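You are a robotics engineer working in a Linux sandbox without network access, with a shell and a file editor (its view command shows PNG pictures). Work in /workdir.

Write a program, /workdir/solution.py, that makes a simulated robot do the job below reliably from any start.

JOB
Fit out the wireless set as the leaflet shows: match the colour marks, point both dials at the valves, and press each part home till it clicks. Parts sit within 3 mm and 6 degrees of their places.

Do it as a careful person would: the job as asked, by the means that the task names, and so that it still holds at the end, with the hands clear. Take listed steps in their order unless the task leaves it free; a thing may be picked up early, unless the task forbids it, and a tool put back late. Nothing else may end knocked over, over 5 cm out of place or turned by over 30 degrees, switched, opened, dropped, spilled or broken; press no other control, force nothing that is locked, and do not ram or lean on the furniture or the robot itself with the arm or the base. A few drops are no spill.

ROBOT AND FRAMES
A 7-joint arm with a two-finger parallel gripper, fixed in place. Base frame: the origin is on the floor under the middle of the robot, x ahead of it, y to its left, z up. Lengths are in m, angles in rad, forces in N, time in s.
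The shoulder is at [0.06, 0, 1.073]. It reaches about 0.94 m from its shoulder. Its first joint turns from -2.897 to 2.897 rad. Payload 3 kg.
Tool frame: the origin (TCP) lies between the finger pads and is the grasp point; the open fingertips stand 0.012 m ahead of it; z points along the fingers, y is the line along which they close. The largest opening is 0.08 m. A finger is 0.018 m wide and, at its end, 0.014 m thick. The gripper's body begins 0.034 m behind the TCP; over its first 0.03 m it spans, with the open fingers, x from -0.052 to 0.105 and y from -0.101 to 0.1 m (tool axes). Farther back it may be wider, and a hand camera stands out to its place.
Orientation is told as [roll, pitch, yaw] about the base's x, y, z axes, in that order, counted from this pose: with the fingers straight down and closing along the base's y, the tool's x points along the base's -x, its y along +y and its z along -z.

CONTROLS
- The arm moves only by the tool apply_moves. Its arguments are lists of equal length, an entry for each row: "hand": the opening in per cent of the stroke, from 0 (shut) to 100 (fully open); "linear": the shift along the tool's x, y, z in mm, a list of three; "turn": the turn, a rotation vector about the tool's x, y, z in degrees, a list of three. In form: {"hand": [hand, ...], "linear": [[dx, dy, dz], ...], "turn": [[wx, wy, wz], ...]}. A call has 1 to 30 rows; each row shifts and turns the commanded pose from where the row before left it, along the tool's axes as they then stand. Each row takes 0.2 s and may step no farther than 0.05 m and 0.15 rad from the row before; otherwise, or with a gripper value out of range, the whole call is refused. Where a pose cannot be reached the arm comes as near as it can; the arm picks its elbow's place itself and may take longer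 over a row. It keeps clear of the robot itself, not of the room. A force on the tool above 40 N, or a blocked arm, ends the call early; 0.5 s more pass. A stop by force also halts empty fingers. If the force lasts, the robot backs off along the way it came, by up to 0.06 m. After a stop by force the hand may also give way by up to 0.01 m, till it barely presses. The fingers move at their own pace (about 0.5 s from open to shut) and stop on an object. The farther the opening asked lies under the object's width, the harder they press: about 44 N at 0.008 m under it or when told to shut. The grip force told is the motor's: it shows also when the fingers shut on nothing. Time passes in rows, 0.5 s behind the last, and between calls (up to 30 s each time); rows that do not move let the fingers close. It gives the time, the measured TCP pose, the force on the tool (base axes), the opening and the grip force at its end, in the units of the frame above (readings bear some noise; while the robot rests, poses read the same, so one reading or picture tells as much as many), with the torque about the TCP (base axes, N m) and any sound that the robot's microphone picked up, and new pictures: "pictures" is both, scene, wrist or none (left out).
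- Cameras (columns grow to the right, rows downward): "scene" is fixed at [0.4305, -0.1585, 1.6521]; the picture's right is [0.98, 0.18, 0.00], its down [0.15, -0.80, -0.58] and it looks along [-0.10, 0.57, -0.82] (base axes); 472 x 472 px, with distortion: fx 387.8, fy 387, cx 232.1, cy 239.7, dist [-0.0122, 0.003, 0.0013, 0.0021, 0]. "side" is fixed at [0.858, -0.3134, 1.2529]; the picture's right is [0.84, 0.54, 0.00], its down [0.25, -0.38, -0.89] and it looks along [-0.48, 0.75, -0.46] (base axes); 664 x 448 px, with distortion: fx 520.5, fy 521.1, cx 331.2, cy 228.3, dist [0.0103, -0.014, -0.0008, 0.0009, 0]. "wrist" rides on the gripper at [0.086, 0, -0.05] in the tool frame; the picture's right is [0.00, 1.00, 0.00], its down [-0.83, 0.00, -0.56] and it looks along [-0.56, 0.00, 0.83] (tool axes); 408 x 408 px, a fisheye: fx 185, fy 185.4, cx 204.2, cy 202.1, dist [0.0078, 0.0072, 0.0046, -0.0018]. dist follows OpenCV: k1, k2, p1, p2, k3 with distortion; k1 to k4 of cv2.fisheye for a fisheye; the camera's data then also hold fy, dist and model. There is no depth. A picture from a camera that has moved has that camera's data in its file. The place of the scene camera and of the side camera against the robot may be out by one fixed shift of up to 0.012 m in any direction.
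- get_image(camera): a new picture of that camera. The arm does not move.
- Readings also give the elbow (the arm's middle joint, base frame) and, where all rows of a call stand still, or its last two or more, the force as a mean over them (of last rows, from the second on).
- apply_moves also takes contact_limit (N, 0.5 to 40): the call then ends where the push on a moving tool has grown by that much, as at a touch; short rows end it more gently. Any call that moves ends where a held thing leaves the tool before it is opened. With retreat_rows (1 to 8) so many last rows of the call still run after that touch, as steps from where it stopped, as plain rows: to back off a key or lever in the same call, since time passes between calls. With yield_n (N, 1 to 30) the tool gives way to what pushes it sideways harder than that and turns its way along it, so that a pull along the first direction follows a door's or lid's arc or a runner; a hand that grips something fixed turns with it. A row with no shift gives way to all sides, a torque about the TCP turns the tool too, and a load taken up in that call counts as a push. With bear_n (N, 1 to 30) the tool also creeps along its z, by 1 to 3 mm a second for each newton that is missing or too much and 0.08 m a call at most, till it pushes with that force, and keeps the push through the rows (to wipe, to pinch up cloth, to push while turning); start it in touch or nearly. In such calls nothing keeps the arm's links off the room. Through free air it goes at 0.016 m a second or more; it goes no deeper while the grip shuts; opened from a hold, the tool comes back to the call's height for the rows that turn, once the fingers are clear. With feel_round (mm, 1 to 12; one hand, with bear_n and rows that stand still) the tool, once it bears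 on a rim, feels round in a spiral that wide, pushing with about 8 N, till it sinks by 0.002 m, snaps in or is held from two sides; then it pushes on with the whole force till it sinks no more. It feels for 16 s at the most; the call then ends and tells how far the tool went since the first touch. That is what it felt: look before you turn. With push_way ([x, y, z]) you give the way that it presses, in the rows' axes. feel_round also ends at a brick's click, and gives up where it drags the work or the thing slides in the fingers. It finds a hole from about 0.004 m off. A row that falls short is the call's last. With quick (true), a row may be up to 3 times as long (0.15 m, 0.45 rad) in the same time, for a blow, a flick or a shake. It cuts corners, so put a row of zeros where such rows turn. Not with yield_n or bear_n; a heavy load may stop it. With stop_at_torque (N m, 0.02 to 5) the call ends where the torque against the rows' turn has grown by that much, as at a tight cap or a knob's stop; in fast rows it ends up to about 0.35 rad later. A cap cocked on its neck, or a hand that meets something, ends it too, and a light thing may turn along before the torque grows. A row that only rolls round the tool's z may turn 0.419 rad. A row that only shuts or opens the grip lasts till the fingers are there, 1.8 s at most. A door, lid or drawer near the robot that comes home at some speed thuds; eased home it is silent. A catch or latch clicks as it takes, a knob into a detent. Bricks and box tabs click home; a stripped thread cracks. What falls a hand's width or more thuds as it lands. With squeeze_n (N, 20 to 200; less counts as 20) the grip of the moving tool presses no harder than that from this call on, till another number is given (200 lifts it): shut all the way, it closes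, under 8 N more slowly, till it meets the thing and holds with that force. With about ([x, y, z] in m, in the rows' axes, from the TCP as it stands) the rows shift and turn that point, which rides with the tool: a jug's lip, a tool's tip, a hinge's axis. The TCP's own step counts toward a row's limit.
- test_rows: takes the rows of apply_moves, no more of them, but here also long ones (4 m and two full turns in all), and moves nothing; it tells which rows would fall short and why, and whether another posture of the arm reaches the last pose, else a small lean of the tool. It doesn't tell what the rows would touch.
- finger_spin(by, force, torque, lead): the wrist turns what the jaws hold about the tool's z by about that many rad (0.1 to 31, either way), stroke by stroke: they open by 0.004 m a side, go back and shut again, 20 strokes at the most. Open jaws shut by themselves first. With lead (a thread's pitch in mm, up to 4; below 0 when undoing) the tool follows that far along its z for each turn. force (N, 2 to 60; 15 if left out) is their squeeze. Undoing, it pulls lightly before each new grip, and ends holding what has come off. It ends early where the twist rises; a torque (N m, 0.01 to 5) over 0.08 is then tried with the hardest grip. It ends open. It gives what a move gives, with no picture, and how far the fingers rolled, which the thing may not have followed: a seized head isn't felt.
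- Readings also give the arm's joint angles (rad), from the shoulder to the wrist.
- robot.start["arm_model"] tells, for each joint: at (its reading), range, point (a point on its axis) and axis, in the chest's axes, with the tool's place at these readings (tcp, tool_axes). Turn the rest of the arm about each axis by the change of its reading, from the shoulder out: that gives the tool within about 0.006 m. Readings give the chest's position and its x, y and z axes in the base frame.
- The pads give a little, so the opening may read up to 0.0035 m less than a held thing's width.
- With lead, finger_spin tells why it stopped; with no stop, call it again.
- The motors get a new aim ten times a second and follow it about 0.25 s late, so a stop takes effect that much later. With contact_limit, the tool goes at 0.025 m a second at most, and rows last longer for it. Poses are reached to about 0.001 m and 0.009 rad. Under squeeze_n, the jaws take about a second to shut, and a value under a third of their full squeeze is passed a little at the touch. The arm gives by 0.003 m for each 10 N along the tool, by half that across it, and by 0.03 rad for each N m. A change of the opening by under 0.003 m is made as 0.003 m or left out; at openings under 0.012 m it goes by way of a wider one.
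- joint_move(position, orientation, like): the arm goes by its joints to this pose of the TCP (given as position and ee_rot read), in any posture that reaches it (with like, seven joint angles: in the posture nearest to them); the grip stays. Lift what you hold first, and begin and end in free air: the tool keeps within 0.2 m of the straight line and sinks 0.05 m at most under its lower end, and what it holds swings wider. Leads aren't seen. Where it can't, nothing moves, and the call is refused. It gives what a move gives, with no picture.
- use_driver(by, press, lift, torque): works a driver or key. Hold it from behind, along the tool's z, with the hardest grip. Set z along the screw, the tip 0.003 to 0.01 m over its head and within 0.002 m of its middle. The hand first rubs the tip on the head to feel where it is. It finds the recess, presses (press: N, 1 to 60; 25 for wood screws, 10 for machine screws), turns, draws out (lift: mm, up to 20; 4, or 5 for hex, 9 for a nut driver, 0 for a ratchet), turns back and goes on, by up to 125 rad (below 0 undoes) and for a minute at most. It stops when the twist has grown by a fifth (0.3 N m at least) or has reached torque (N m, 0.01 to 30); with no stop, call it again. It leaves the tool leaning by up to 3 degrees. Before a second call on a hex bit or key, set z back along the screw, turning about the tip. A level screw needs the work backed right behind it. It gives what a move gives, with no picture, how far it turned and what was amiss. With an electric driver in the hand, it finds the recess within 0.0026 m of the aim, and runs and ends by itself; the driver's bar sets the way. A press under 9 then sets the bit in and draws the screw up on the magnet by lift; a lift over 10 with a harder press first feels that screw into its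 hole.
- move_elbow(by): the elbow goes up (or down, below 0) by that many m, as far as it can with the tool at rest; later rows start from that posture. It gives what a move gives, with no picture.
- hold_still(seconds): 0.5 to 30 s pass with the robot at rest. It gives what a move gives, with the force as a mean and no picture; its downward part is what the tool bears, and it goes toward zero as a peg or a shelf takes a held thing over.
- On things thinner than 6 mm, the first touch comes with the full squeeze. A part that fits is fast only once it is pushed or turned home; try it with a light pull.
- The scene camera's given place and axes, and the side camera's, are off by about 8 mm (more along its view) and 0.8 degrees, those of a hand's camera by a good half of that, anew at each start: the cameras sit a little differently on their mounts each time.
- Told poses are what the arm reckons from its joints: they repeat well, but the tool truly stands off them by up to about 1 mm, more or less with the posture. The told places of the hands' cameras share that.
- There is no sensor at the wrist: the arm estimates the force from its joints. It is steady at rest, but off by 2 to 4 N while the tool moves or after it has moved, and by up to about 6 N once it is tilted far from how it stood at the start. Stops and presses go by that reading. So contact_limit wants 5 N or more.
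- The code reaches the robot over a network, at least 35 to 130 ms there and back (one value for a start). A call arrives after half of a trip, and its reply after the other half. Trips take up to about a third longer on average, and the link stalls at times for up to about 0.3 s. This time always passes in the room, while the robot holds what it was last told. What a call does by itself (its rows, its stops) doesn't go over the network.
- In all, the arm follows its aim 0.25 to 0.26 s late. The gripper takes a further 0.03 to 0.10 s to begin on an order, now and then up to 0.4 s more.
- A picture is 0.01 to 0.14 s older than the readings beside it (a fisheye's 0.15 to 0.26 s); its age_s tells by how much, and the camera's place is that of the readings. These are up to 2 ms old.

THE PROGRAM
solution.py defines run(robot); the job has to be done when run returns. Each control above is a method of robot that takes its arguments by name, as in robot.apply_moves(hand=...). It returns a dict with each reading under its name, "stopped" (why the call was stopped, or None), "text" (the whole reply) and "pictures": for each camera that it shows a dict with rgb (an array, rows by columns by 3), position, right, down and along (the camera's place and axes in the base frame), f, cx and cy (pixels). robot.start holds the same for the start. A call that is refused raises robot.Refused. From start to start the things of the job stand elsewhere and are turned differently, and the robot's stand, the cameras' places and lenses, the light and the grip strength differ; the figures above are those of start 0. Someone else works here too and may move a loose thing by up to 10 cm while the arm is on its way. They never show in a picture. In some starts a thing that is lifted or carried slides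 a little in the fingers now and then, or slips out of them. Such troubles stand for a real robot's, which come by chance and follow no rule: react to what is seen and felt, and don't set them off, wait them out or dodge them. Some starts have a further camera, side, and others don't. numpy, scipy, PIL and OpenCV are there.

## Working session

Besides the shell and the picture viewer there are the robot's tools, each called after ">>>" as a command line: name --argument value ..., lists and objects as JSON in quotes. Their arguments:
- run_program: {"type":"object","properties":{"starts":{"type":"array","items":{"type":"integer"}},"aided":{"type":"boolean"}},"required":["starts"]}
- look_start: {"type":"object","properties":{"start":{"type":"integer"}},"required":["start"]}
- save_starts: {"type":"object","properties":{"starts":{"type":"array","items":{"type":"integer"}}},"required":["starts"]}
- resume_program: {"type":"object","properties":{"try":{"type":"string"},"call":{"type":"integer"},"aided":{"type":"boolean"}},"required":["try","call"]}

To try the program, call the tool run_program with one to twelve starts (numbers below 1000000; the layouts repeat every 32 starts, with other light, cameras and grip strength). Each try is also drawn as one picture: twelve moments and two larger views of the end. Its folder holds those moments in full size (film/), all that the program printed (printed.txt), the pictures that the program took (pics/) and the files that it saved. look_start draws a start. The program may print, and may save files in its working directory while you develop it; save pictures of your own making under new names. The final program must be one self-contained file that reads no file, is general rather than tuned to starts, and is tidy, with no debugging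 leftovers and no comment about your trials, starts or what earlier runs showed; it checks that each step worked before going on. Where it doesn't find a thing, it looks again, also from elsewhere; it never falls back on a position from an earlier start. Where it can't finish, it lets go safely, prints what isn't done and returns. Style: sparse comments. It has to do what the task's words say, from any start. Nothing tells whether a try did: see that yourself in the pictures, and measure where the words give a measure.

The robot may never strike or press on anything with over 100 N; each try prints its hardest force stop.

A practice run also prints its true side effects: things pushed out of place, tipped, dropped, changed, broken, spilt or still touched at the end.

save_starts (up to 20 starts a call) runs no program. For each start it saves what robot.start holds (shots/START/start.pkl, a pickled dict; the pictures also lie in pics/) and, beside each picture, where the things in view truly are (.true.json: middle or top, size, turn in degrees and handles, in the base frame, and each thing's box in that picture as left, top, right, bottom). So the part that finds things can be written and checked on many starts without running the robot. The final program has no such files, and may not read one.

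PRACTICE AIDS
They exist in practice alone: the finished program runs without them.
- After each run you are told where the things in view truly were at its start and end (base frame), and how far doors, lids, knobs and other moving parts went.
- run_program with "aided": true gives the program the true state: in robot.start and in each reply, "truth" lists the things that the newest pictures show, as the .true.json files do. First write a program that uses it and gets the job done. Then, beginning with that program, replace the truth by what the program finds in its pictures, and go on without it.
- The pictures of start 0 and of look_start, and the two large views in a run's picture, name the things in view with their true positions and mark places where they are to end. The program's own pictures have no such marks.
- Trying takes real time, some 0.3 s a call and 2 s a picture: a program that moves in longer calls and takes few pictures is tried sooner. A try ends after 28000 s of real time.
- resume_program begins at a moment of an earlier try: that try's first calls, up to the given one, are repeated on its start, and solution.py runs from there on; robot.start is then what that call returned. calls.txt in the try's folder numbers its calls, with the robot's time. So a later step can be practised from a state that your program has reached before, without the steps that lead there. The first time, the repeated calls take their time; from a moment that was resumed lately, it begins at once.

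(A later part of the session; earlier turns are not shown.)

```bash
cd /workdir && sed -n 660,1250p solution.py
```

```text
def blur(image, sigma):
    return cv2.GaussianBlur(image.astype(np.float32), (0, 0), sigma)


def disc(radius):
    return cv2.getStructuringElement(cv2.MORPH_ELLIPSE, (2 * radius + 1,) * 2)


def read_colours(view, frame, usual=None):
    """Sets view.bare, the plain table, and view.evidence: for each material a map from -1 to 1.

    Returns the table's colour; usual is that colour from an earlier picture."""
    height, width = view.rgb.shape[:2]
    log = np.log(blur(view.rgb, 0.5) + 12)
    colour = np.dstack([log.mean(2), log[..., 0] - log[..., 1], log[..., 2] - log[..., 1]])
    soft = blur(colour, 0.8)
    contrast = np.sqrt(np.maximum(blur(soft ** 2, 1.5) - blur(soft, 1.5) ** 2, 0).sum(2))
    pixels = np.dstack(np.meshgrid(np.arange(0, width, 2), np.arange(0, height, 2))) + 0.5
    rays = view.rays(pixels.reshape(-1, 2))
    depth = (frame.p[2] - view.pose.p[2]) / np.minimum(rays[:, 2], -0.02)
    ground = view.pose.p + rays * depth[:, None]
    x, y, _ = frame.inv()(ground).T
    nearby = (np.abs(x) < 0.42) & (y < 0.11) & (y > -0.43) & ((np.abs(x) > 0.23) | (y < -0.14))
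    maps = np.c_[view.sees(ground), nearby * (depth / view.focal[0]) ** 2]
    seen, area = cv2.split(cv2.resize(maps.reshape(*pixels.shape), (width, height)))
    view.seen = ndimage.binary_erosion(seen > 0.5, iterations=2)

    base, leeway = usual, [0.8, 0.14, 0.14]
    if usual is None:
        base, leeway = np.array([4.8, 0, 0]), [1, 0.25, 0.25]
    grey = view.seen & (np.abs(soft - base) < leeway).all(2)
    grain = np.percentile(contrast[grey], 20) if grey.any() else 0.01
    smooth = ndimage.binary_opening(grey & (contrast < 0.018 + 1.3 * grain), iterations=2)
    labels, _ = ndimage.label(smooth)
    bare = (np.bincount(labels.ravel(), (area * smooth).ravel()) > 0.0015)[labels] & smooth
    base = np.median(soft[bare], axis=0) if bare.any() else base
    coarse = cv2.resize(np.dstack([soft, np.ones_like(contrast)]) * bare[..., None], None,
                        fx=0.25, fy=0.25, interpolation=cv2.INTER_AREA)
    local = blur(coarse, 4) + 0.1 * blur(coarse, 12) + 1e-3 * np.r_[base, 1]
    colour -= cv2.resize(local[..., :3] / local[..., 3:], (width, height))

    likely = np.array([(1 + (((colour - mean) / spread) ** 2).sum(2) / 6) ** -4.5 / spread.prod()
                       for mean, spread in zip(np.float32(MEAN), np.float32(SPREAD))])
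    busy = np.clip((contrast - grain) / 0.06, 0.02, 1)
    likely[[MATERIAL[name] for name in ("silver", "glass", "brass")]] *= busy
    likely[MATERIAL["silver"]] += 0.3 * busy * likely[MATERIAL["white"]]
    likely[MATERIAL["table"]] *= 1.3 - busy
    otherwise = 0.05 * likely.sum(0) + 0.25 * likely[:3].sum(0) + 0.3
    view.evidence = np.clip(np.log(likely / otherwise) / 2, -1, 1) * view.seen
    view.colour = colour * np.float32([1, 2, 2])
    plain = view.evidence[:2].max(0) > 0
    view.bare = ndimage.binary_dilation(bare, iterations=12, mask=plain | bare)
    return base


def paint(view, shape, pose):
    """The pixels that a shape covers, with its depth and material there."""
    size = np.array(view.rgb.shape[1::-1])
    points = pose(shape.skin(12)[0])
    pixels = view.project(points[(points - view.pose.p) @ view.pose.R[:, 2] > 0])
    low = np.clip(pixels.min(0, initial=1e3) - 8, 0, size).astype(int)
    high = np.clip(pixels.max(0, initial=-1e3) + 8, low, size).astype(int)
    u, v = (a.ravel() for a in np.mgrid[low[0]:high[0], low[1]:high[1]])
    depth, material = shape.cast(pose.inv()(view.pose.p), view.rays(np.c_[u, v] + 0.0) @ pose.R)
    hit = material >= 0
    return (v[hit], u[hit]), depth[hit], material[hit]


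class Terrain:
    """Heights of whatever stands on the table, carved out by the pictures."""

    CELL, CORNER, SIZE = 4 * MM, np.array([-0.8, -0.56]), (400, 230)
    LEVELS = np.array([2, 10, 21, 30, 42, 56, 72, 90, 110, 135, 160, 190]) * MM
    TALL, BOARD, DEPTH = 0.32, 0.02, 0.435

    def __init__(self, frame):
        self.frame = frame
        self.places = self.CORNER + np.dstack(np.indices(self.SIZE)) * self.CELL
        x, y = np.moveaxis(self.places, 2, 0)
        leaflet = np.minimum(3 * (y - 0.102), self.TALL)  # it leans back, away from the set
        self.height = np.where((np.abs(x) < 0.3) & (y > 0.105), leaflet, self.TALL)
        self.wood = np.zeros(self.SIZE)
        self.table = self.boards = np.zeros(self.SIZE, bool)

    def cells(self, points):
        index = np.rint((self.frame.inv()(points)[..., :2] - self.CORNER) / self.CELL)
        return tuple(np.moveaxis(np.clip(index, 0, np.array(self.SIZE) - 1).astype(int), -1, 0))

    def points(self, where, z):
        return self.frame(np.c_[self.places[where], np.full(where.sum(), z)])

    def carve(self, view, chassis):
        wood = ndimage.binary_opening(view.evidence[MATERIAL["wood"]] > 0, iterations=2)
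        floor = np.select([view.bare, wood], [0, self.BOARD], 1)
        (v, u), depth, _ = paint(view, PLINTH, chassis)
        hit = view.pose.p[2] + depth * view.rays(np.c_[u, v] + 0.0)[:, 2] - self.frame.p[2]
        floor[v, u] = np.where(view.seen[v, u], hit + MM, 1)
        for z in self.LEVELS:
            where = self.height > z
            self.height[where] = np.where(floor[view.pixels(self.points(where, z))] < z, z,
                                          self.height[where])
        where = self.height > self.BOARD
        points = self.points(where, self.BOARD)
        at = view.pixels(points)
        self.wood[where] += (wood[at] - 0.5) * view.seen[at] / ((points - view.pose.p) ** 2).sum(1)

    def outline(self):
        """Finds the table's extent and the wooden boards on it."""
        def filled(mask):
            hull = cv2.convexHull(np.argwhere(mask)[:, ::-1].astype(np.int32))
            box = np.int32(cv2.boxPoints(cv2.minAreaRect(hull)).round())
            corners = box if cv2.contourArea(hull) > 0.8 * cv2.contourArea(box) else hull
            return cv2.fillConvexPoly(np.zeros(self.SIZE, np.uint8), corners, 1) > 0

        x, y = np.moveaxis(self.places, 2, 0)
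        bare = ndimage.binary_opening(self.height < 5 * MM, iterations=4)
        front = max(np.median(np.where(bare, y, 0).min(1)[np.abs(x[:, 0]) < 0.45]), -self.DEPTH)
        self.table = (y > front) & (y < 0.2) & (np.abs(x) < 0.65)
        wood = (self.wood > 5) & (self.height > self.BOARD) & (y > front + 0.02) & (y < 0.2)
        labels, count = ndimage.label(ndimage.binary_opening(wood, iterations=2))
        for mask in (labels == label for label in range(1, count + 1)):
            if mask.sum() * self.CELL ** 2 > 0.004:
                self.boards = self.boards | filled(mask)
        self.height[y < front + 0.02] = self.LEVELS[0]

    def clear(self, shape, pose, margin):
        """Forgets a thing that is known by its model."""
        mask = np.zeros(self.SIZE, np.uint8)
        mask[self.cells(pose(shape.skin(3)[0]))] = 1
        distance = cv2.distanceTransform(1 - mask, cv2.DIST_L2, 5) * self.CELL
        shade = (distance < 2.5 * margin) & (self.height < 0.025)
        self.height[(distance <= margin) | shade] = self.LEVELS[0]

    def floor(self):
        """The heights without tall specks, and with the room behind cards, which lean back."""
        wide = ndimage.grey_opening(self.height, 3)
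        cards = np.logical_or.accumulate((wide > 0.3) & (self.places[..., 1] > -0.04), axis=1)
        height = np.minimum(self.height * (self.height > 5 * MM), np.maximum(wide, 0.09))
        return np.max([height, self.boards * self.BOARD, cards * self.TALL], axis=0)

    def exposed(self):
        """Where a loose part may lie: on the table, with open ground around it."""
        low = blur((self.floor() < 0.05) & self.table, 0.03 / self.CELL) > 0.45
        return low & ndimage.binary_erosion(self.table, iterations=4)


# ---------------------------------------------------------------- finding the parts

def count_near(places, place):
    return sum(np.linalg.norm((place - other)[:2]) < 0.025 for other in places)


def trued(view, pose):
    """A dial's pose turned along its white line, if a close view shows that plainly."""
    x, y = np.meshgrid(np.arange(-4.5, 4.6, 0.25), np.arange(-3, 13.5, 0.25))
    top = np.dstack([x, y, np.full(x.shape, 24.5)]) * MM
    for _ in range(2):
        grey = sample(view.image, view.project(pose(top))).min(2)
        grey -= ndimage.grey_opening(grey, size=(1, 25))
        white = np.clip(grey / (np.percentile(grey, 95) + 1e-6) - 0.3, 1e-9, 0.5)
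        labels, _ = ndimage.label(white > 1e-6)
        white *= labels == np.bincount(labels.ravel(), white.ravel()).argmax()
        (xx, xy), (_, yy) = np.cov(x.ravel(), y.ravel(), aweights=white.ravel())
        pose = pose @ Pose(R=rot(EZ * np.arctan2(-2 * xy, yy - xx) / 2))
    facing = unit(view.pose.p - pose(top[0, 0])) @ pose.R[:, 2]
    return pose if yy > 5 * xx and facing > 0.36 else None


class Search:
    """Looks for parts in what the things that are known leave unexplained."""

    LEVELS = np.array([10, 25, 45, 65]) * MM

    def __init__(self, views, terrain, known):
        self.views, self.terrain, self.known = views, terrain, []
        self.table, boards = terrain.frame.p[2], terrain.boards * terrain.BOARD
        self.solid, self.ground = cv2.erode(boards, disc(3)), cv2.dilate(boards, disc(4))
        self.depth = [np.where(view.seen, np.inf, 0) for view in views]
        self.claimed = [np.zeros(view.seen.shape, np.float32) for view in views]
        for shape, pose in known:
            self.explain(shape, pose)

    def explain(self, shape, pose):
        self.known.append((shape, pose))
        if shape is SET:
            cells = self.terrain.cells(pose(SET.skin(3)[0]))
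            self.solid[cells], self.ground[cells] = DECK * MM, BLOCK_TOP * MM
        for view, depth, claimed in zip(self.views, self.depth, self.claimed):
            at, distance, material = paint(view, shape, pose)
            fits = np.zeros_like(claimed)
            fits[at] = np.maximum(view.evidence[(material, *at)], 0.3)
            depth[at] = np.minimum(depth[at], distance)
            np.maximum(claimed, cv2.dilate(fits, disc(1)), out=claimed)

    def read(self, index, points, materials):
        """Evidence for these materials at these points, and how clearly they are seen."""
        view = self.views[index]
        v, u = view.pixels(points)
        square = ((points - view.pose.p) ** 2).sum(-1)
        free = square < self.depth[index][v, u] ** 2
        evidence = view.evidence[materials, v, u] - self.claimed[index][v, u]
        return np.maximum(evidence, -1) * free, free / square

    def blobs(self, kind, where, count):
        """The likeliest places of a kind among the marked cells of the terrain."""
        terrain = self.terrain
        near = cv2.dilate(np.uint8(where), disc(8)) > 0
        points = terrain.points(near, 0)[:, None] + self.LEVELS[:, None] * EZ
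        materials = np.array([MATERIAL[name] for name in KINDS[kind].looks])[:, None, None]
        total, weight = 0.0, 2.0
        for index in range(len(self.views)):
            evidence, clear = self.read(index, points, materials)
            total, weight = total + (evidence.max(0) + 0.5) * clear, weight + clear
        plan = np.zeros((*terrain.SIZE, len(self.LEVELS)))
        plan[near] = np.maximum(total / weight, 0)
        sigma = KINDS[kind].blob * MM / terrain.CELL
        strength = (blur(plan, sigma) - blur(plan, 2.5 * sigma)) * where[..., None]
        peaks = np.argwhere((strength == ndimage.maximum_filter(strength, 7)) & (strength > 0.04))
        peaks = peaks[np.argsort(-strength[tuple(peaks.T)])[:count]]
        return [terrain.frame([*terrain.places[i, j], self.LEVELS[k]]) for i, j, k in peaks]

    def nearest(self, place, count):
        around = place + 0.01 * AROUND
        clear = [self.read(index, around, 0)[1].mean() for index in range(len(self.views))]
        return [index for index in np.argsort(clear)[::-1][:count] if clear[index] > 0]

    def agreement(self, shape, p, R, chosen):
        """How much of the shape's surface has its colour in the views, for an array of poses."""
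        (points, normals, materials, _), exposure = shape.skin(7), shape.exposure(7)
        world = points @ R.transpose(0, 2, 1) + p[:, None]
        pale = np.isin(materials, [MATERIAL["white"], MATERIAL["silver"]])
        doubt = pale & (R[:, 2] @ normals.T < 0.5)
        total, whole = 0.0, 1e-9
        for index in chosen:
            eye = np.einsum("nji,nj->ni", R, self.views[index].pose.p - p)
            facing = exposure[(eye @ SIGHTS.T).argmax(1)]
            evidence, clear = self.read(index, world, materials)
            evidence = np.where(doubt, 0.4 * evidence + 0.2, evidence)
            total += (facing * evidence * clear).sum(1)
            whole += exposure.sum(1).mean() * np.mean(clear)
        return total / whole

    def sharpness(self, rim, p, R, chosen):
        """How plainly the views show an outline, for an array of poses."""
        points, across = (a @ R.transpose(0, 2, 1) for a in rim)
        total, whole = 0.0, 1e-9
        for view in (self.views[index] for index in chosen):
            distance = np.linalg.norm(view.pose.p - p[0])
            a, b = (sample(view.colour, view.project(points + p[:, None] + side * across))
                    for side in np.array([-1.3, 1.3]) * distance / view.focal[0])
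            total += np.tanh(np.linalg.norm(a - b, axis=2) / 0.5).mean(1) / distance ** 2
            whole += distance ** -2
        return total / whole

    def settle(self, kind, place, rest, chosen):
        """The best pose near a place that rests in the given way (None: in any way)."""
        shape, middle = SHAPES[kind], KINDS[kind].middle
        random, spread = np.random.default_rng(0), np.ones(6)
        if rest:
            R = sweep = rot(np.linspace(0, np.pi, 20)[:, None] * EZ) @ rest.R
            points, _, across, sides = shape.edges(rest.R[2] + middle, 0.5 * MM)
            rim = [a[sides[:, 0] != sides[:, 1]][::2] for a in (points, across)]
            spread[2:5] = rest.height is None, 0, 0
            place = np.r_[place[:2], self.table + rest.height] if rest.height else place
        else:
            R = Rotation.random(600, random_state=0).as_matrix()
        centres = np.tile(place, (len(R), 1))
        for scale in (1, 1, 0.7, 0.5, 0.3, 0.15, 0):
            p = centres - R @ middle
            if not rest:
                points = shape.skin(7)[0] @ R.transpose(0, 2, 1) + p[:, None]
                p[:, 2] += (self.solid[self.terrain.cells(points)] + self.table - points[..., 2]).max(1)
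            score = self.agreement(shape, p, R, chosen)
            order = np.argsort(-score - (1.5 * self.sharpness(rim, p, R, chosen) if rest else 0))
            best = score[order[0]], Pose(p[order[0]], R[order[0]])
            count = 50 if rest else 150
            parents = order[(np.linspace(0, 1, count) ** 2 * count / 5 * scale).astype(int)]
            noise = random.normal(size=(count, 6)) * spread * scale
< truncated lines 279-292 >
...ws[index]
            grey = sample(view.image, view.project(points)).mean(2)
            bright += (grey * self.read(index, points, 0)[1]).mean(1)
        bright = ndimage.gaussian_filter1d(bright, 1, mode="wrap") \
            - ndimage.gaussian_filter1d(bright, 8, mode="wrap")
        return pose @ Pose(R=turns[bright.argmax()])

    def apart(self, shape, pose, chosen):
        """The share of the part's outline that has plain ground or a known thing beside it."""
        votes = [0.0]
        for index in chosen:
            view = self.views[index]
            edges = Edges(view, shape, pose)
            beside = pose(edges.points + 5 * MM * edges.outward)[edges.outward.any(1)]
            v, u = view.pixels(beside)
            ground = (view.evidence[:3, v, u].max(0) > -0.3) | view.bare[v, u]
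            votes += list((ground | (self.claimed[index][v, u] > 0))[view.seen[v, u]])
        return np.mean(votes)

    def support(self, shape, pose):
        """How far the part would float above the highest ground under it."""
        points = pose(shape.skin(7)[0])
        cells = self.terrain.cells(points)
        if self.terrain.table[cells].mean() < 0.7 or points[:, 2].min() < self.table - 5 * MM:
            return np.inf
        return (points[:, 2] - self.table - self.ground[cells]).min()

    def neighbours(self, pose):
        return [(other, at) for other, at in self.known
                if other in SHAPES.values() and np.linalg.norm(at.p - pose.p) < 0.1]

    def rate(self, kind, pose, prior, chosen):
        """Fits a part's edges from a pose; returns a merit, about 1 for a good match, and the fit."""
        shape, views = SHAPES[kind], [self.views[index] for index in chosen]
        others = self.neighbours(pose)
        for reaches in (4, 3, 2), (2, 1.5):
            pose = self.pointer(pose, chosen) if kind == "dial" else pose
            pose, share = refine(shape, pose, views, prior, reaches, others, KINDS[kind].middle)
        score = self.agreement(shape, pose.p[None], pose.R[None], chosen)[0]
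        merit = (np.clip(score + 0.2, 0, 1) * share * self.apart(shape, pose, chosen)) ** 0.5
        in_sight = sum(self.read(index, pose(shape.skin(7)[0]), 0)[1].mean() for index in chosen)
        floating = np.interp(self.support(shape, pose), (5 * MM, 15 * MM), (0, 1))
        return merit * min(in_sight / 6, 1) * (1 - floating), pose

    def confirm(self, kind, pose, prior):
        """Fits a part to close views; returns the share of its edges that agree, and the fit.

        A link is also tried end for end, and a coil turned about its ring."""
        middle, fits = KINDS[kind].middle, []
        for turn in (0, 180) if kind == "link" else (0, -10, 10, -22, 22) if kind in COILS else (0,):
            start = pose.turned(rot(pose.R[:, 0] * turn * DEG), pose(middle))
            fit, share = refine(SHAPES[kind], start, self.views, prior, (5, 3, 2, 2),
                                self.neighbours(pose), middle, lenient=True)
            fits.append((share - 0.05 * bool(turn), self.rested(kind, fit, 1.6)))
        return max(fits, key=lambda fit: fit[0])

    def rested(self, kind, pose, leeway):
        """The pose laid flat on the table, if it lies so within about leeway mm."""
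        pose, middle = levelled(kind, pose), pose(KINDS[kind].middle)
        for R, height in KINDS[kind].rests:
            gap = self.table + height - middle[2] if height else np.inf
            if abs(gap) < leeway * MM and angle(pose.R[2], R[2]) < 2 * leeway * DEG:
                return pose.turned(turn_onto(pose.R @ R[2], EZ), middle).shifted(gap * EZ)
        return pose

    def examine(self, kind, place):
        """The merit and pose of the part that best explains what is seen at a place."""
        chosen, best = self.nearest(place, 4), (0.0, None)
        (upright, *lying), cell = KINDS[kind].rests, self.terrain.cells(place)
        if lying and self.terrain.boards[cell]:
            stand = RACK_FLOOR if kind in VALVES else BOARD_TOP
            upright = upright._replace(height=KINDS[kind].middle[2] + stand)
            raised = [rest._replace(height=rest.height + BOARD_TOP) for rest in lying]
            lying = raised if self.solid[cell] else raised + lying
        tries = [(*self.settle(kind, place, rest, chosen), rest)
                 for rest in (upright, *lying, None) if chosen]
        for score, pose, rest in tries:
            if score > max(0.03, 0.6 * max(t[0] for t in tries)):
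                prior = stiffness(10, 15) if not rest else FLAT if rest.height else UPRIGHT
                merit, pose = self.rate(kind, pose, prior, chosen)
                found = (merit, pose) if rest else (0.92 * merit, self.rested(kind, pose, 4))
                best = max(best, found, key=lambda t: t[0])
        return best

    def find(self, kind, count, where, doubted=()):
        """Up to count poses of a kind among the marked cells, those at doubted places last."""
        tries, middle = [], KINDS[kind].middle
        on_set = where & (self.solid > self.terrain.BOARD)
        for place in self.blobs(kind, where, count + 9) + self.blobs(kind, on_set, 3):
            if sum(merit > 0.7 for merit, _ in tries) < count:
                merit, pose = self.examine(kind, place)
                if merit > 0.3:
                    merit -= 0.2 * count_near(doubted, pose(middle))
                    same = [t for t in tries if np.linalg.norm(pose(middle) - t[1](middle)) < 0.02]
                    if all(merit > t[0] for t in same):
                        tries = [t for t in tries if t not in same] + [(merit, pose)]
        found = sorted(tries, key=lambda t: -t[0])[:count]
        for _, pose in found:
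            self.explain(SHAPES[kind], pose)
        return found


# ---------------------------------------------------------------- the arm

class Kinematics:
    def __init__(self, start):
        model = start["arm_model"]
        chest = Pose(start["chest position"], np.array(start["chest axes"]).T)
        self.zero = np.array(model["at"])
        self.low, self.high = np.array(model["range"]).T
        self.points, self.axes = chest(model["point"]), unit(model["axis"] @ chest.R.T)
        self.tool = chest @ Pose(model["tcp"], np.array(model["tool_axes"]).T)
        self.shoulder = self.points[1]

    def forward(self, q):
        """Tool places and axes, joint places and axes, for an array of postures."""
        R, t = np.broadcast_to(np.eye(3), (len(q), 3, 3)), np.zeros((len(q), 3))
        points, axes = [], []
        for point, axis, turn in zip(self.points, self.axes, (q - self.zero).T[..., None, None]):
            points.append(R @ point + t)
            axes.append(R @ axis)
            cross = np.cross(np.eye(3), axis)
            R = R @ (np.eye(3) + np.sin(turn) * cross + (1 - np.cos(turn)) * (cross @ cross))
            t = points[-1] - R @ point
        return R @ self.tool.p + t, R @ self.tool.R, np.stack(points, 1), np.stack(axes, 1)

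    def solve(self, poses, seeds=None):
        """Elbow-up postures for the poses and their room to the nearest limit (< 0: no way)."""
        p, R = poses.p, poses.R
        if seeds is None:
            q = np.tile([0, 0.4, 0, 1.9, 0, 1.1, 0.0], (len(p), 1))
            wrist = p - 0.2 * R[:, :, 2] - self.shoulder
            q[:, 0] = np.arctan2(wrist[:, 1], wrist[:, 0])
            _, now, _, axes = self.forward(q)
            change = R @ now.transpose(0, 2, 1)
            twist = Rotation.from_matrix(change).as_quat()
            q[:, 6] = 2 * np.arctan2((twist[:, :3] * axes[:, 6]).sum(1), twist[:, 3])
        else:
            q = np.array(seeds, float)
        for step in range(24):
            at, now, points, axes = self.forward(q)
            error = np.c_[p - at, 0.3 * rotvec(R @ now.transpose(0, 2, 1))]
            J = np.concatenate([np.cross(axes, at[:, None] - points), 0.3 * axes], 2)
            back = J @ np.linalg.inv(J.transpose(0, 2, 1) @ J + 1e-4 * np.eye(6))
            wish = -0.5 * q * (np.arange(7) == 2) * (step < 18)
            error -= np.einsum("nj,nji->ni", wish, J)
            move = wish + np.einsum("nji,ni->nj", back, error)
            q += move / np.maximum(1, np.abs(move).max(1, keepdims=True) / 0.4)
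            q[:, 3] = np.maximum(q[:, 3], 0.55)
        if seeds is None:
            middle = (self.low[6] + self.high[6]) / 2
            q[:, 6] = (q[:, 6] - middle + np.pi) % (2 * np.pi) + middle - np.pi
        room = np.minimum(np.minimum(q - self.low, self.high - q).min(1), q[:, 3] - 0.55)
        return q, np.where(np.linalg.norm(error, axis=1) < MM, room, -1.0)

    def raised(self, tool, joints, by):
        """The posture with the tool so much higher, or as high as the joints allow."""
        q, room = self.solve(tool.shifted(np.linspace(0, by, 9)[:, None] * EZ), [joints] * 9)
        i = np.r_[room[1:] > np.clip(room[0] / 2, 0, 0.04), False].argmin()
        return q[i] if room[i] > 0 else joints

    def tool_at(self, q):
        return Pose(*self.forward(q[None])[:2])[0]


class Trouble(Exception):
    """Things are not as they were taken to be."""


class Arm:
    CAMERA, SIGHT = np.array([0.086, 0, -0.05]), np.array([-0.56, 0, 0.83])

    def __init__(self, robot):
        self.robot, self.reading = robot, robot.start
        self.kinematics = Kinematics(robot.start)
        self.aim, self.opening = self.pose, 0.08
        self.mount, self.clicked = Pose(), False

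    @property
    def pose(self):
        turn = Rotation.from_euler("xyz", self.reading["ee_rot"]).as_matrix()
        return Pose(self.reading["position"], turn @ DOWN)

    @property
    def joints(self):
        return np.array(self.reading["joint angles"])

    @property
    def width(self):
        return self.reading["width"]

    @property
    def force(self):
        return np.array(self.reading["ft_force"])

    def take(self, reading, aim):
        self.reading = reading
        self.aim = self.pose if reading["stopped"] else aim
        self.clicked |= bool(re.search(r"heard:.*(snap|click)", reading["text"]))
        return reading["stopped"]

    def follow(self, *poses, step=0.04, rest=0, **options):
        """Goes through the poses in straight lines; returns why it stopped, if it did."""
        path = [self.aim]
        for goal in poses:
            last = path[-1]
            count = int(np.ceil(max(np.linalg.norm(goal.p - last.p) / step, 1e-3,
                                    np.linalg.norm(rotvec(goal.R @ last.R.T)) / 0.14)))
            path += [last.towards(goal, (i + 1) / count) for i in range(count)]
        path += [path[-1]] * rest
        rows = [a.inv() @ b for a, b in zip(path, path[1:])]
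        for first in range(0, len(rows), 30):
            batch = rows[first:first + 30]
            reading = self.robot.apply_moves(
                hand=[float(self.opening / 0.08 * 100)] * len(batch),
                linear=[(row.p / MM).tolist() for row in batch],
                turn=[(rotvec(row.R) / DEG).tolist() for row in batch], **options)
            if self.take(reading, path[first + len(batch)]):
                return reading["stopped"]
        return None

    def lift_to(self, q):
        """Straight up to the height that the tool has in a posture."""
        by = self.kinematics.tool_at(q).p[2] - self.aim.p[2]
        return self.follow(self.aim.shifted(by * EZ)) if by > 2 * MM else None

    def swing(self, q):
        """Goes by the joints to a posture, in pieces that stray little from straight lines."""
        way, goal = np.linspace(self.joints, q, 21), self.kinematics.tool_at(q)
        p, R, _, _ = self.kinematics.forward(way)
        if (np.linalg.norm(p - np.linspace(p[0], p[-1], 21), axis=1).max() > 0.13
                or p[:, 2].min() < min(p[0, 2], p[-1, 2]) - 0.03):
            self.swing(way[10])
            way, p, R = way[10:], p[10:], R[10:]
        angles = Rotation.from_matrix(goal.R @ DOWN).as_euler("xyz")
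        try:
            stopped = self.take(self.robot.joint_move(
                position=goal.p.tolist(), orientation=angles.tolist(), like=q.tolist()), goal)
        except self.robot.Refused:
            stopped = self.follow(*Pose(p, R)[2:-1:2], goal, step=0.03)
            if np.linalg.norm(self.pose.p - goal.p) > 0.01 or not alike(self.pose, goal, 5):
                stopped = stopped or "the arm fell short"
        if stopped:
            raise Trouble(stopped)

    def settle(self, goal, tolerance=0.45 * MM, **options):
        """Goes to a pose and takes out what error is left."""
        stopped = self.follow(goal, rest=1, **options)
        for _ in range(2):
            error = goal.p - self.pose.p
            if not stopped and tolerance < np.linalg.norm(error) < 4 * MM:
                stopped = self.follow(self.aim.shifted(error))
        return stopped

    def touch_down(self, goal, gently):
        """Goes to a pose from above, the last stretch slowly, and stops at a touch."""
        steps = goal.shifted(np.arange(gently, -MM, -2 * MM)[:, None] * EZ)
        self.follow(*steps, contact_limit=6, rest=1)

    def feel(self, width):
        """Bears down and feels round for a hole, in a spiral of so many mm."""
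        self.follow(rest=1, bear_n=12, feel_round=width, push_way=(-self.aim.R[2]).tolist())
        self.aim = self.pose

    def press(self, limit, lowest, over=None):
        """Pushes down till it clicks, keeping over a place or else giving way to the sides."""
        while not self.clicked and self.force[2] < limit - 1.5 and self.pose.p[2] > lowest:
            lateral = self.force * [1, 1, 0]
            aside = 0.25 * lateral * (np.linalg.norm(lateral) > 1.5)
            down = np.clip((limit - self.force[2]) / 2.2, 1.5, 5)
            if over is not None and np.linalg.norm(lateral) < 9:
                aside = np.clip((over - self.pose.p) / MM, -2, 2) * [1, 1, 0]
                if np.linalg.norm(aside) > 1.2:
                    down = np.clip((7 - self.force[2]) / 2.2, 0.4, 3)
            stopped = self.follow(self.aim.shifted((aside - down * EZ) * MM), step=0.003)
            if stopped or self.pose.p[2] - self.aim.p[2] > 0.035:
                break

    def ease(self):
        self.follow(Pose(self.pose.p, self.aim.R))

    def grip(self, opening):
        if abs(opening - self.opening) > 0.5 * MM:
            self.opening = float(np.clip(opening, 0, 0.08))
            self.follow(rest=1)

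    def picture(self, camera):
        return self.robot.get_image(camera=camera)["pictures"][camera]

    def look(self):
        return View(self.picture("wrist"), self.mount, self.pose, self.width)


# ---------------------------------------------------------------- the hand and its grasps

def hull_points(shape, step):
    """Points over the boxes of a shape, their edges and corners included."""
    points = []
    for centre, half, _ in shape.boxes:
        ticks = [np.linspace(-1, 1, int(2 * h / (step * MM)) + 2) for h in half]
```

```bash
cd /workdir && sed -n 1250,1730p solution.py
```

```text
        ticks = [np.linspace(-1, 1, int(2 * h / (step * MM)) + 2) for h in half]
        grid = np.stack(np.meshgrid(*ticks), -1).reshape(-1, 3)
        points.append(centre + half * grid[np.abs(grid).max(1) == 1])
    return np.vstack(points)


def body_points():
    body = palm_shape().box("black", (-41.5, 0, -64), (23, 33, 38))
    body.box("white", (0, -55, -131), (70, 66, 38))
    camera = Pose(np.array([92.7, 0, -67.5]) * MM, rot(EY * -34 * DEG))
    stalk = np.linspace((30, 0, -95), (88, 0, -70), 10)[:, None] + 6 * AROUND
    wrist = round_shape("white", [(45, -230), (45, -112)])
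    return np.vstack([hull_points(body, 11), stalk.reshape(-1, 3) * MM, wrist.skin(14)[0],
                      camera(hull_points(Shape().box("black", (0, 0, 0), (25, 25, 25)), 7))])


BODY, FINGERS = body_points(), hull_points(finger_shape(0.002), 6)


def finger_points(opening):
    return FINGERS + np.sign(FINGERS) * EY * (np.asarray(opening)[..., None, None] / 2 - MM)


class Grasps(namedtuple("Grasps", "tool width cost")):
    """Tool poses in a part's frame, with the part's width there and what each costs."""

    def best(self, cost, count):
        order = np.argsort(cost)[:count]
        order = order[np.isfinite(cost[order])]
        return Grasps(self.tool[order], self.width[order], cost[order])


@lru_cache(None)
def fitting_grasps(kind):
    """Ways to hold a kind while it is pushed in; its symmetries give the others."""
    ways = []

    def add(x, z, width, cost, tilt, yaw=0, roll=0):
        tool = Pose(np.array([x, 0, z]) * MM, lean(yaw, tilt)).turned(rot(EX * roll * DEG), np.zeros(3))
        ways.append((tool.shifted(KINDS[kind].middle * (kind in COILS)), width * MM,
                     cost + abs(tilt) / 60 + abs(roll) / 20))

    def tip(tilt):
        return 12 * np.cos(tilt * DEG) + 9 * abs(np.sin(tilt * DEG))

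    if kind == "knob":
        for tilt in range(-70, 71, 10):
            add(0, max(6 + tip(tilt), 11), 22, 0, tilt)
    elif kind == "dial":
        for yaw, tilt in product(range(0, 360, 15), range(-60, 61, 15)):
            add(0, 8.5 + tip(tilt), 32, 0, tilt, yaw)
    elif kind in VALVES:
        for tilt, back in product(range(-65, 66, 5), (2.5, 6)):
            add(back * np.sin(tilt * DEG), 60 + back * np.cos(tilt * DEG), 40, back / 12, tilt)
    else:
        width = 2 * COILS[kind] if kind in COILS else 34
        heights = (4, 7) if kind in COILS else (17, 21) if kind == "link" else (20, 24)
        rolls = (0, -12, 12, -24, 24) if kind in COILS else (0,)
        tilts = (0, 15, 30, 35, 38, 41, 45, 50, 55, 60, 68)
        for z, tilt, side, roll in product(heights, tilts, (-1, 1), rolls):
            x = np.interp(tilt, (0, 35, 60, 90), (0, 8.5, 8.5, 6))
            drop = np.interp(tilt, (45, 90), (0, 4))
            add(side * x, z - drop, width, (z > heights[0]) * 0.3, side * tilt, roll=roll)
    tools, widths, costs = zip(*ways)
    return Grasps(stack(tools), np.array(widths), np.array(costs))


def table_rests(kind):
    """The poses in which a kind rests on the table, with its centre over the origin."""
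    for rest in KINDS[kind].rests[kind in PLUGS:2 if kind in VALVES else 3]:
        height = rest.height - rest.R[2] @ KINDS[kind].middle if rest.height else 0
        yield Pose(np.r_[-rest.R[:2] @ centre_of(kind), height], rest.R)


def usable(kind, grasps, rest, count):
    """The best of the grasps with which the hand clears the table at a rest."""
    tools = (rest @ symmetries(kind))[:, None] @ grasps.tool
    level = (np.abs(tools.R[..., 2, 1]) < 0.1) & (tools.R[..., 2, 2] < -0.3)
    low = np.where(level, (tools.R[..., 2, :] @ BODY.T).min(2) + tools.p[..., 2], 0).max(0)
    return grasps.best(np.where(low > 2 * MM, grasps.cost, np.inf), count)


@lru_cache(None)
def centre_of(kind):
    points, _, _, areas = SHAPES[kind].skin(2.5)
    return EZ * np.average(points[:, 2], weights=areas)


def pinches(kind, pose):
    """Any firm ways to lift a part as it lies."""
    points, normals, _, _ = SHAPES[kind].skin(2.5)
    centre, side = centre_of(kind), pose.R[:, 1 if abs(pose.R[2, 1]) < 0.7 else 0]
    yaw, tilt, roll = combinations(range(0, 180, 15), (-40, -30, -20, -10, 0, 10, 20, 30, 40),
                                   (0, -8, 8, -16, 16, -24, 24))
    along, back = combinations((0, -7, 7) + (-16, 16, -30, 30) * (kind in VALVES), (3, 7, 11, 15)) * MM
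    axes = pose.R.T @ lean(yaw + np.arctan2(side[1], side[0]) / DEG + 90, tilt, roll)
    ways = []
    for R, cost in zip(axes, np.abs(tilt) / 60 + np.abs(roll) / 12):
        local, facing = (points - centre) @ R, normals @ R[:, 1]
        x, z = np.abs(local[:, 0] - along[:, None]), local[:, 2] + back[:, None]
        pad, swept = (x < 7 * MM) & (z > -6 * MM) & (z < 10 * MM), (x < 13 * MM) & (z < 14 * MM)
        spots, skew, span = [], 0.0, 0.0
        for sign in (-1, 1):
            out = np.where(pad, sign * local[:, 1], -1)
            touch = out > out.max(1, keepdims=True) - 0.5 * MM
            touch = touch / touch.sum(1, keepdims=True)
            spots.append(touch @ local)
            skew = np.maximum(skew, np.arccos(np.clip(sign * touch @ facing, -1, 1)))
            span = np.maximum(span, np.where(swept, sign * local[:, 1], -1).max(1) - out.max(1))
        across = spots[1] - spots[0]
        skew = np.maximum(skew, np.arccos(unit(across)[:, 1])) / DEG
        for i in np.flatnonzero((skew < 24) & (span < 3 * MM) & (across[:, 1] > 0.012)
                                & ~((x < 0.024) & (z < -0.031)).any(1)):
            tool = Pose(centre + R @ [along[i], (spots[0] + spots[1])[i, 1] / 2, -back[i]], R)
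            total = cost + (skew[i] / 14) ** 2 + abs(along[i]) / 0.015 + back[i] / 0.012
            ways += [(tool @ spin, across[i, 1] + 2 * span[i], total) for spin in spins(2)]
    tools, widths, costs = zip(*ways)
    return Grasps(stack(tools), np.array(widths), np.array(costs))


# ---------------------------------------------------------------- planning

class Room:
    """What the hand has to keep clear of, and what a pose of the tool costs."""

    MARGINS = np.array([0, 2, 4, 8, 14, 24]) * MM
    PENALTIES = np.array([np.inf, 7, 3, 1.2, 0.5, 0.15, 0])
    GAPS = {0.018: 0, 0.011: 0.5, 0.007: 2}

    def __init__(self, terrain, things, kinematics, failures=()):
        self.terrain, self.kinematics, self.failures = terrain, kinematics, failures
        self.cell = terrain.CELL / 2
        self.onto = terrain.frame.inv().shifted(np.r_[self.cell - terrain.CORNER, 0])
        self.height = np.kron(terrain.floor(), np.ones((2, 2))).astype(np.float32)
        for shape, pose in things:
            points = (self.onto @ pose)(shape.skin(1.5)[0])
            np.maximum.at(self.height.ravel(), self.cells(points), points[:, 2])
        grown = [cv2.dilate(self.height, disc(round(margin / self.cell))) for margin in self.MARGINS]
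        self.maps = [heights.ravel() + MM + margin / 4 for heights, margin in zip(grown, self.MARGINS)]

    def cells(self, points):
        rows, columns = self.height.shape
        i, j = ((points[..., axis] / self.cell).astype(np.int32) for axis in (0, 1))
        return np.clip(i, 0, rows - 1) * columns + np.clip(j, 0, columns - 1)

    def clearance(self, poses, points, graze=False):
        """How many of the MARGINS the points keep at each pose; with graze, not from the table."""
        kept = np.zeros(len(poses.p), int)
        for some in np.array_split(np.arange(len(kept)), len(kept) // 200 + 1):
            world = (self.onto @ poses[some])(points[some] if points.ndim > 2 else points)
            cells, z, left = self.cells(world), world[..., 2], np.arange(len(some))
            z = np.where(z > 1.5 * MM, np.maximum(z, 8 * MM), 0) if graze else z
            for heights in self.maps:
                left = left[(z[left] > heights[cells[left]]).all(1)]
                kept[some[left]] += 1
        return kept

    def forearm(self, q):
        _, _, points, axes = self.kinematics.forward(q)
        wrist, back = points[:, 5], unit(points[:, 3] - points[:, 5])
        centres = [wrist + 0.1 * along * back + 0.05 * side * axes[:, 5]
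                   for along, side in ((0, -1), (0, 1), (1, -1), (1, 1), (2, 0))]
        balls = np.stack(centres, 1)[:, :, None] + 0.062 * SIGHTS[:70:2]
        return self.clearance(Pose(np.zeros((len(q), 3))), balls.reshape(len(q), 175, 3))

    def strain(self, tools):
        """What the arm's postures at these poses cost; it must also get just above them."""
        q, room = self.kinematics.solve(tools)
        tight = np.flatnonzero((room > 0) & (np.minimum(room, q[:, 5] - 0.2) < 0.3))
        if len(tight):
            above = self.kinematics.solve(tools[tight].shifted(0.04 * EZ))[1]
            room[tight[above < 0.01]] = -1
        return (self.PENALTIES[self.forearm(q)] + 3 * np.abs(q[:, 2])
                + np.interp(room, (0.02, 0.1, 0.25, 0.5), (4, 1.5, 0.4, 0), left=np.inf)
                + np.interp(q[:, 5], (0, 0.2, 0.5), (2.5, 0.6, 0)))

    def costs(self, tools, widths, gaps=None):
        """The cost of each tool pose (inf where it cannot be taken) and the opening for it."""
        size, gaps = tools.p.shape[:-1], gaps or self.GAPS
        tools = Pose(tools.p.reshape(-1, 3), tools.R.reshape(-1, 3, 3))
        widths = np.broadcast_to(widths, size).ravel()
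        cost, opening = np.full(len(widths), np.inf), widths.astype(float)
        free = np.flatnonzero((tools.R[:, 2, 2] < -0.3) & (np.abs(tools.R[:, 2, 1]) < 0.55))
        free = free[self.clearance(tools[free], BODY[::13]) > 0]
        for gap, penalty in gaps.items():
            some = free[(cost[free] > penalty) & (widths[free] + gap <= 0.08)]
            kept = self.clearance(tools[some], finger_points(widths[some] + gap), graze=True)
            better = self.PENALTIES[kept] + penalty < cost[some]
            cost[some[better]] = self.PENALTIES[kept[better]] + penalty
            opening[some[better]] = widths[some[better]] + gap
        free = np.flatnonzero(np.isfinite(cost))
        cost[free] += self.PENALTIES[self.clearance(tools[free], BODY)]
        free = np.flatnonzero(np.isfinite(cost))
        if len(free):
            cost[free] += self.strain(tools[free]) + 3 * np.abs(tools.R[free, 2, 1])
        for failed in self.failures:
            near = np.linalg.norm((tools.p - failed.p) * [1, 1, 0.15], axis=1) < 0.013
            parallel = np.abs(tools.R[:, :, 1] @ failed.R[:, 1]) > 0.97
            cost += near * (parallel + 2 * alike(tools, failed, 18))
        return cost.reshape(size), opening.reshape(size)

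    def holds(self, grasps, poses, gaps=None):
        """Costs and openings of each grasp (columns) on a part at each pose (rows)."""
        return self.costs(poses[:, None] @ grasps.tool, grasps.width, gaps)

    def placings(self, kind, seat):
        """The fitting grasps, with what they cost at a seat."""
        grasps = fitting_grasps(kind)
        cost = self.holds(grasps, seat @ symmetries(kind), SEAT_GAPS)[0].min(0)
        return grasps.best(grasps.cost + cost, 200)

    def open_spots(self, count):
        """Places on the table with the most room around them, within easy reach."""
        terrain = self.terrain
        free = (self.height[::2, ::2] < 5 * MM) & terrain.table
        room = cv2.distanceTransform(np.uint8(free), cv2.DIST_L2, 5) * terrain.CELL
        places = terrain.points(np.ones_like(free), 0).reshape(*free.shape, 3)
        reach = np.linalg.norm((places - self.kinematics.shoulder)[..., :2], axis=2)
        awkward = 0.2 * np.abs(reach - 0.54) + 0.04 * np.abs(terrain.places[..., 0])
        merit = np.where(room > 0.045, np.minimum(room, 0.085) - awkward, -np.inf)
        while count and np.isfinite(merit.max()):
            spot, count = places[np.unravel_index(merit.argmax(), merit.shape)], count - 1
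            merit[np.linalg.norm(places - spot, axis=2) < 0.09] = -np.inf
            yield spot

    def passes(self, q, points):
        """How many of the MARGINS the arm keeps on the way through these postures."""
        way = np.vstack([np.linspace(a, b, int(np.abs(a - b).max() / 0.04) + 2)
                         for a, b in zip(q, q[1:])])
        tools = Pose(*self.kinematics.forward(way)[:2])
        kept = np.minimum(self.clearance(tools.shifted(-0.015 * EZ), points), self.forearm(way))
        free = (kept > 1).argmax()
        if free and kept[free:].min() > 1 and (self.onto @ tools[0])(points)[:, 2].min() > 0.15:
            return 1 + 1 / (1 + free)  # high up, it only gets out of a tight spot
        return kept.min()

    def routes(self, ends, joints, points):
        """Ways up, across and down between two poses, each as four postures."""
        arm = self.kinematics
        postures = joints, arm.solve(ends[1:])[0][0]
        low = ends(points)[..., 2].min(1) - self.terrain.frame.p[2]
        outwards = (ends.p - arm.shoulder) * [1, 1, 0]
        reach = np.linalg.norm(outwards, axis=1, keepdims=True)
        for radius, height in product((1, 0.62, 0.5), (0.06, 0.11, 0.16, 0.21)):
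            up = np.maximum(height - low, 0)
            first, last = map(arm.raised, ends, postures, up)
            high = ends.shifted(up[:, None] * EZ + np.minimum(radius / reach - 1, 0) * outwards)
            q, slack = arm.solve(high, postures)
            if slack.min() > 0.01:
                yield np.vstack([first, q, last])
        for back in np.outer((0.2, 0.4, 0.6), np.arange(7) == 1):  # the whole arm tipped back
            yield np.vstack([first, first - back, last - back, last])

    def route(self, ends, joints, points):
        """The clearest of those ways, and how many of the MARGINS it keeps."""
        best, arm = (None, 0), self.kinematics
        for q in self.routes(ends, joints, points):
            if ((q > arm.low) & (q < arm.high))[2:].all():
                best = max(best, (q, self.passes(q, points)), key=lambda route: route[1])
            if best[1] == len(self.MARGINS):
                break
        return best


SEAT_GAPS = {0.011: 0, 0.007: 0.5, 0.005: 1.5}

# The tool takes a part of this width at start and leaves it at end; a drag has no width.
Move = namedtuple("Move", "cost width start opening end release goal seated")
NO_MOVE = Move(np.inf, *[None] * 7)


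def cheapest(moves):
    return min([NO_MOVE, *moves], key=lambda move: move.cost)


def plan_fitting(room, kind, pose, seat, placings):
    """From where a part lies to its seat, in one grasp."""
    starts, ends = pose @ symmetries(kind), seat @ symmetries(kind)
    picks, openings = room.holds(placings, starts)
    total = picks + placings.cost
    if not np.isfinite(total).any():
        return NO_MOVE
    i, way = np.unravel_index(total.argmin(), total.shape)
    tool = placings.tool[way]
    places, releases = room.costs(ends @ tool, placings.width[way], SEAT_GAPS)
    j = places.argmin()
    return Move(total[i, way], placings.width[way], starts[i] @ tool, openings[i, way],
                ends[j] @ tool, releases[j], ends[j], True)


def varied(room, grasps, pose, count):
    """A few cheap grasps of a part at a pose that differ from each other."""
    cost = grasps.cost + room.holds(grasps, pose[None])[0][0]
    chosen, ranking = np.full(len(cost), np.inf), cost.copy()
    for _ in range(count):
        i = ranking.argmin()
        chosen[i], ranking[i] = cost[i], np.inf
        ranking += alike(grasps.tool, grasps.tool[i], 26)
    return grasps.best(chosen, count)


def plan_staging(room, kind, pose, lifts, placings=None):
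    """From where a part lies to an open spot, so that it can be fitted from there."""
    moves = []
    for spot, rest in product(list(room.open_spots(3)), table_rests(kind)) if len(lifts.cost) else ():
        goals = Pose(spot, room.terrain.frame.R) @ spins(24) @ rest
        costs, releases = room.holds(lifts, goals.shifted(EZ * MM))
        costs += lifts.cost + angle(rest.R[2], pose.R[2]) + (kind in VALVES and rest.R[2, 2] > 0.5)
        some = np.flatnonzero(np.isfinite(costs.min(1)))
        if placings and len(some):
            then = usable(kind, placings, rest, 12)
            twins = goals[some, None] @ symmetries(kind)
            again = room.costs(twins[:, :, None] @ then.tool, then.width)[0]
            costs[some] += (again + then.cost).min((1, 2), initial=np.inf)[:, None]
        i, way = np.unravel_index(costs.argmin(), costs.shape)
        start, end = pose @ lifts.tool[way], goals[i] @ lifts.tool[way]
        opening = room.costs(start[None], lifts.width[way])[1][0]
        moves.append(Move(costs[i, way], lifts.width[way], start, opening, end, releases[i, way],
                          goals[i], False))
    return cheapest(moves)


def plan_tumble(room, kind, pose, lifts):
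    """From where a part lies to an open spot, tipped so that it falls towards a way to rest."""
    R = lean(*combinations(range(0, 360, 30), range(-40, 61, 10), (0, -20, 20, -30, 30)))
    rests = np.array([rest.R[2] for rest in table_rests(kind)]) @ symmetries(kind).R
    moves = []
    for spot, (tool, width, cost) in product(list(room.open_spots(2)), zip(*lifts)):
        goals = Pose(R=R) @ tool.inv()
        up = spot - goals(SHAPES[kind].skin(3)[0])[..., 2].min(1)[:, None] * EZ
        askew = np.arccos(np.clip((goals.R[:, 2] @ rests.reshape(-1, 3).T).max(1), -1, 1))
        costs, releases = room.costs(Pose(up, R), width)
        costs += cost + 20 * askew
        i, opening = costs.argmin(), room.costs((pose @ tool)[None], width)[1][0]
        moves.append(Move(costs[i], width, pose @ tool, opening, Pose(up[i], R[i]), releases[i],
                          goals[i].shifted(up[i]), False))
    return cheapest(moves)


def fingertips(places):
    """Tool poses that set the shut fingertips on one of the places, and how awkward each is."""
    which, yaw, tilt = combinations(range(len(places)), range(0, 360, 15),
                                    (0, 10, 20, 30, 40, 48, -10, -20))
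    R = lean(yaw, tilt)
    reach = 0.012 * R[:, :, 2] - 0.009 * np.sign(tilt)[:, None] * R[:, :, 0]
    return Pose(places[which.astype(int)] - reach, R), np.abs(tilt) / 60 + 1.5 * which


def plan_drag(room, kind, pose, grasps):
    """Shut fingertips on top of a part slide it to where it can be lifted, or on the way there."""
    points = pose(SHAPES[kind].skin(3)[0])
    standing = pose.R[2, 2] > 0.9 and kind in PLUGS + VALVES
    if standing or points[:, 2].min() > room.terrain.frame.p[2] + 12 * MM:
        return NO_MOVE
    centre = pose(EZ * 0.016 if kind in COILS else KINDS[kind].middle)
    top = points[points[:, 2] > points[:, 2].max() - 1.5 * MM]
    nearest = top[np.linalg.norm(top - room.kinematics.shoulder, axis=1).argmin()]
    centre[2] = points[np.linalg.norm((points - centre)[:, :2], axis=1) < 0.012, 2].max()
    touches = np.array([centre, nearest + 3 * MM * unit(top.mean(0) - nearest)])
    hands, awkward = fingertips(touches[:1 + (kind in PLUGS)])

    def effort(tools):
        return room.costs(tools.shifted(-MM * EZ), 0, {0: 0})[0]

    starts = effort(hands) + awkward
    some = np.argsort(starts)[:24]
    hands, starts = hands[some], starts[some]

    if kind in VALVES:  # it would roll out from under the fingers if drawn sideways
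        heading, length = combinations((-7, 0, 7, 173, 180, 187), (12, 24, 40, 55))
    else:
        heading, length = combinations(range(0, 360, 15), (12, 24, 40, 60, 90, 130))
    heading = heading * DEG + np.arctan2(pose.R[1, 2], pose.R[0, 2])
    shifts = np.c_[np.cos(heading), np.sin(heading), 0 * heading] * length[:, None] * MM
    swept = room.onto(points + shifts[:, None, None] * np.linspace(0, 1, 14)[:, None, None])
    overlap = (np.maximum(swept[..., 2], 8 * MM) < room.maps[0][room.cells(swept)]).mean(2)
    fine = (np.diff(overlap) < 0.01).all(1) & (overlap[:, -1] <= overlap[:, 0] / 2)
    shifts = shifts[fine & room.terrain.exposed()[room.terrain.cells(centre + shifts)]]
    way = np.max([effort(hands.shifted(share * shifts[:, None])) for share in (0.33, 0.67, 1)], 0)
    way = 0.6 * np.maximum(way, starts) + 0.1 * (way + starts)
    way += np.linalg.norm(shifts, axis=1)[:, None] / 0.08
    some = np.flatnonzero(np.isfinite(way.min(1)))
    if not len(some):
        return NO_MOVE
    grasps = grasps.best(np.where(np.arange(len(grasps.cost)) % 5 == 0, grasps.cost, np.inf), 150)
    lifted = (room.holds(grasps, pose.shifted(shifts[some]))[0] + grasps.cost).min(1, initial=np.inf)
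    reach = np.linalg.norm((centre + shifts[some] - room.kinematics.shoulder)[:, :2], axis=1)
    total = way[some] + np.minimum(lifted, 18 + 80 * np.maximum(reach - 0.7, 0))[:, None]
    i, j = np.unravel_index(total.argmin(), total.shape)
    hand, shift = hands[j], shifts[some[i]]
    return Move(total[i, j], 0, hand, 0, hand.shifted(shift), 0, pose.shifted(shift), False)


class Part:
    def __init__(self, kind, pose, merit=1.0):
        self.kind, self.pose, self.shape = kind, levelled(kind, pose), SHAPES[kind]
        self.merit, self.moves, self.inspected = merit, 0, False

    @property
    def middle(self):
        return self.pose(KINDS[self.kind].middle)


class Bench:
    """What is known of the table, and which move comes next."""

    def __init__(self, kinematics, chassis):
        self.kinematics, self.chassis = kinematics, chassis
        self.terrain, self.stale = Terrain(chassis), False
        self.loose, self.fitted, self.failures = [], [], []

    def missing(self):
        return [place for step in STEPS for place in step if place not in self.fitted]

    def fixed(self, more=()):
        return [(SET, self.chassis), (PLINTH, self.chassis)] + [
            (SHAPES[kind], self.chassis @ seat) for kind, seat in [*self.fitted, *more]]

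    def things(self, *without):
        return self.fixed() + [(part.shape, part.pose) for part in self.loose if part not in without]

    def room(self, *without):
        return Room(self.terrain, self.things(*without), self.kinematics, self.failures)

    def order(self, step):
        """The seats of a step from the end that leaves the hand the most room."""
        def cost(places):
            total = 0.0
            for i, (kind, seat) in enumerate(places):
                room = Room(self.terrain, self.fixed(places[:i]), self.kinematics)
                placings = room.placings(kind, self.chassis @ seat)
                total += min(usable(kind, placings, rest, 1).cost.min(initial=50)
                             for rest in table_rests(kind))
            return total

        return min((step, step[::-1]), key=cost)

    def plan(self, kind, seat):
        """The next move towards filling a seat, and the part that it moves."""
        parts, seat = [part for part in self.loose if part.kind == kind], self.chassis @ seat
        placings = self.room(*parts).placings(kind, seat)
        if not parts or not len(placings.cost):
            return NO_MOVE, None
        least, options = placings.cost.min() + (kind in PLUGS), []

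        def offer(part, move, extra):
            options.append((move._replace(cost=move.cost + extra), part))

        def best():
            return min(options, key=lambda option: option[0].cost)

        rooms = {part: self.room(part) for part in parts}
        for part, room in rooms.items():
            offer(part, plan_fitting(room, kind, part.pose, seat, placings), -least)
        for part, room in rooms.items():
            if best()[0].cost < 5:
                break
            grasps = pinches(kind, part.pose)
            lifts = varied(room, grasps, part.pose, 12)
            offer(part, plan_staging(room, kind, part.pose, lifts, placings),
                  2 + 2 * part.moves - least)
            now, staging = lifts.cost.min(initial=np.inf), options[-1][0].cost
            if np.isinf(staging):
                offer(part, plan_tumble(room, kind, part.pose, lifts), 5)
            if now > 4:
                rest = min(staging - now, 8) if now < np.inf else 4
                offer(part, plan_drag(room, kind, part.pose, grasps), rest + 1.5 + 2 * (kind in VALVES))
            if now > 6 and best()[0].cost > 10:
                for other, move in self.clearings(part, grasps):
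                    offer(other, move, rest + 2 + 3 * other.moves)
        return best()

    def clearings(self, part, grasps):
        """Moves that take a neighbour out of the way of lifting a part."""
        def lifting(*without):
            return varied(self.room(part, *without), grasps, part.pose, 1).cost.min(initial=40)

        near = [other for other in self.loose
                if other is not part and np.linalg.norm(other.middle - part.middle) < 0.17]
        cleared = lifting(*near)
        if cleared > lifting() - 2:
```

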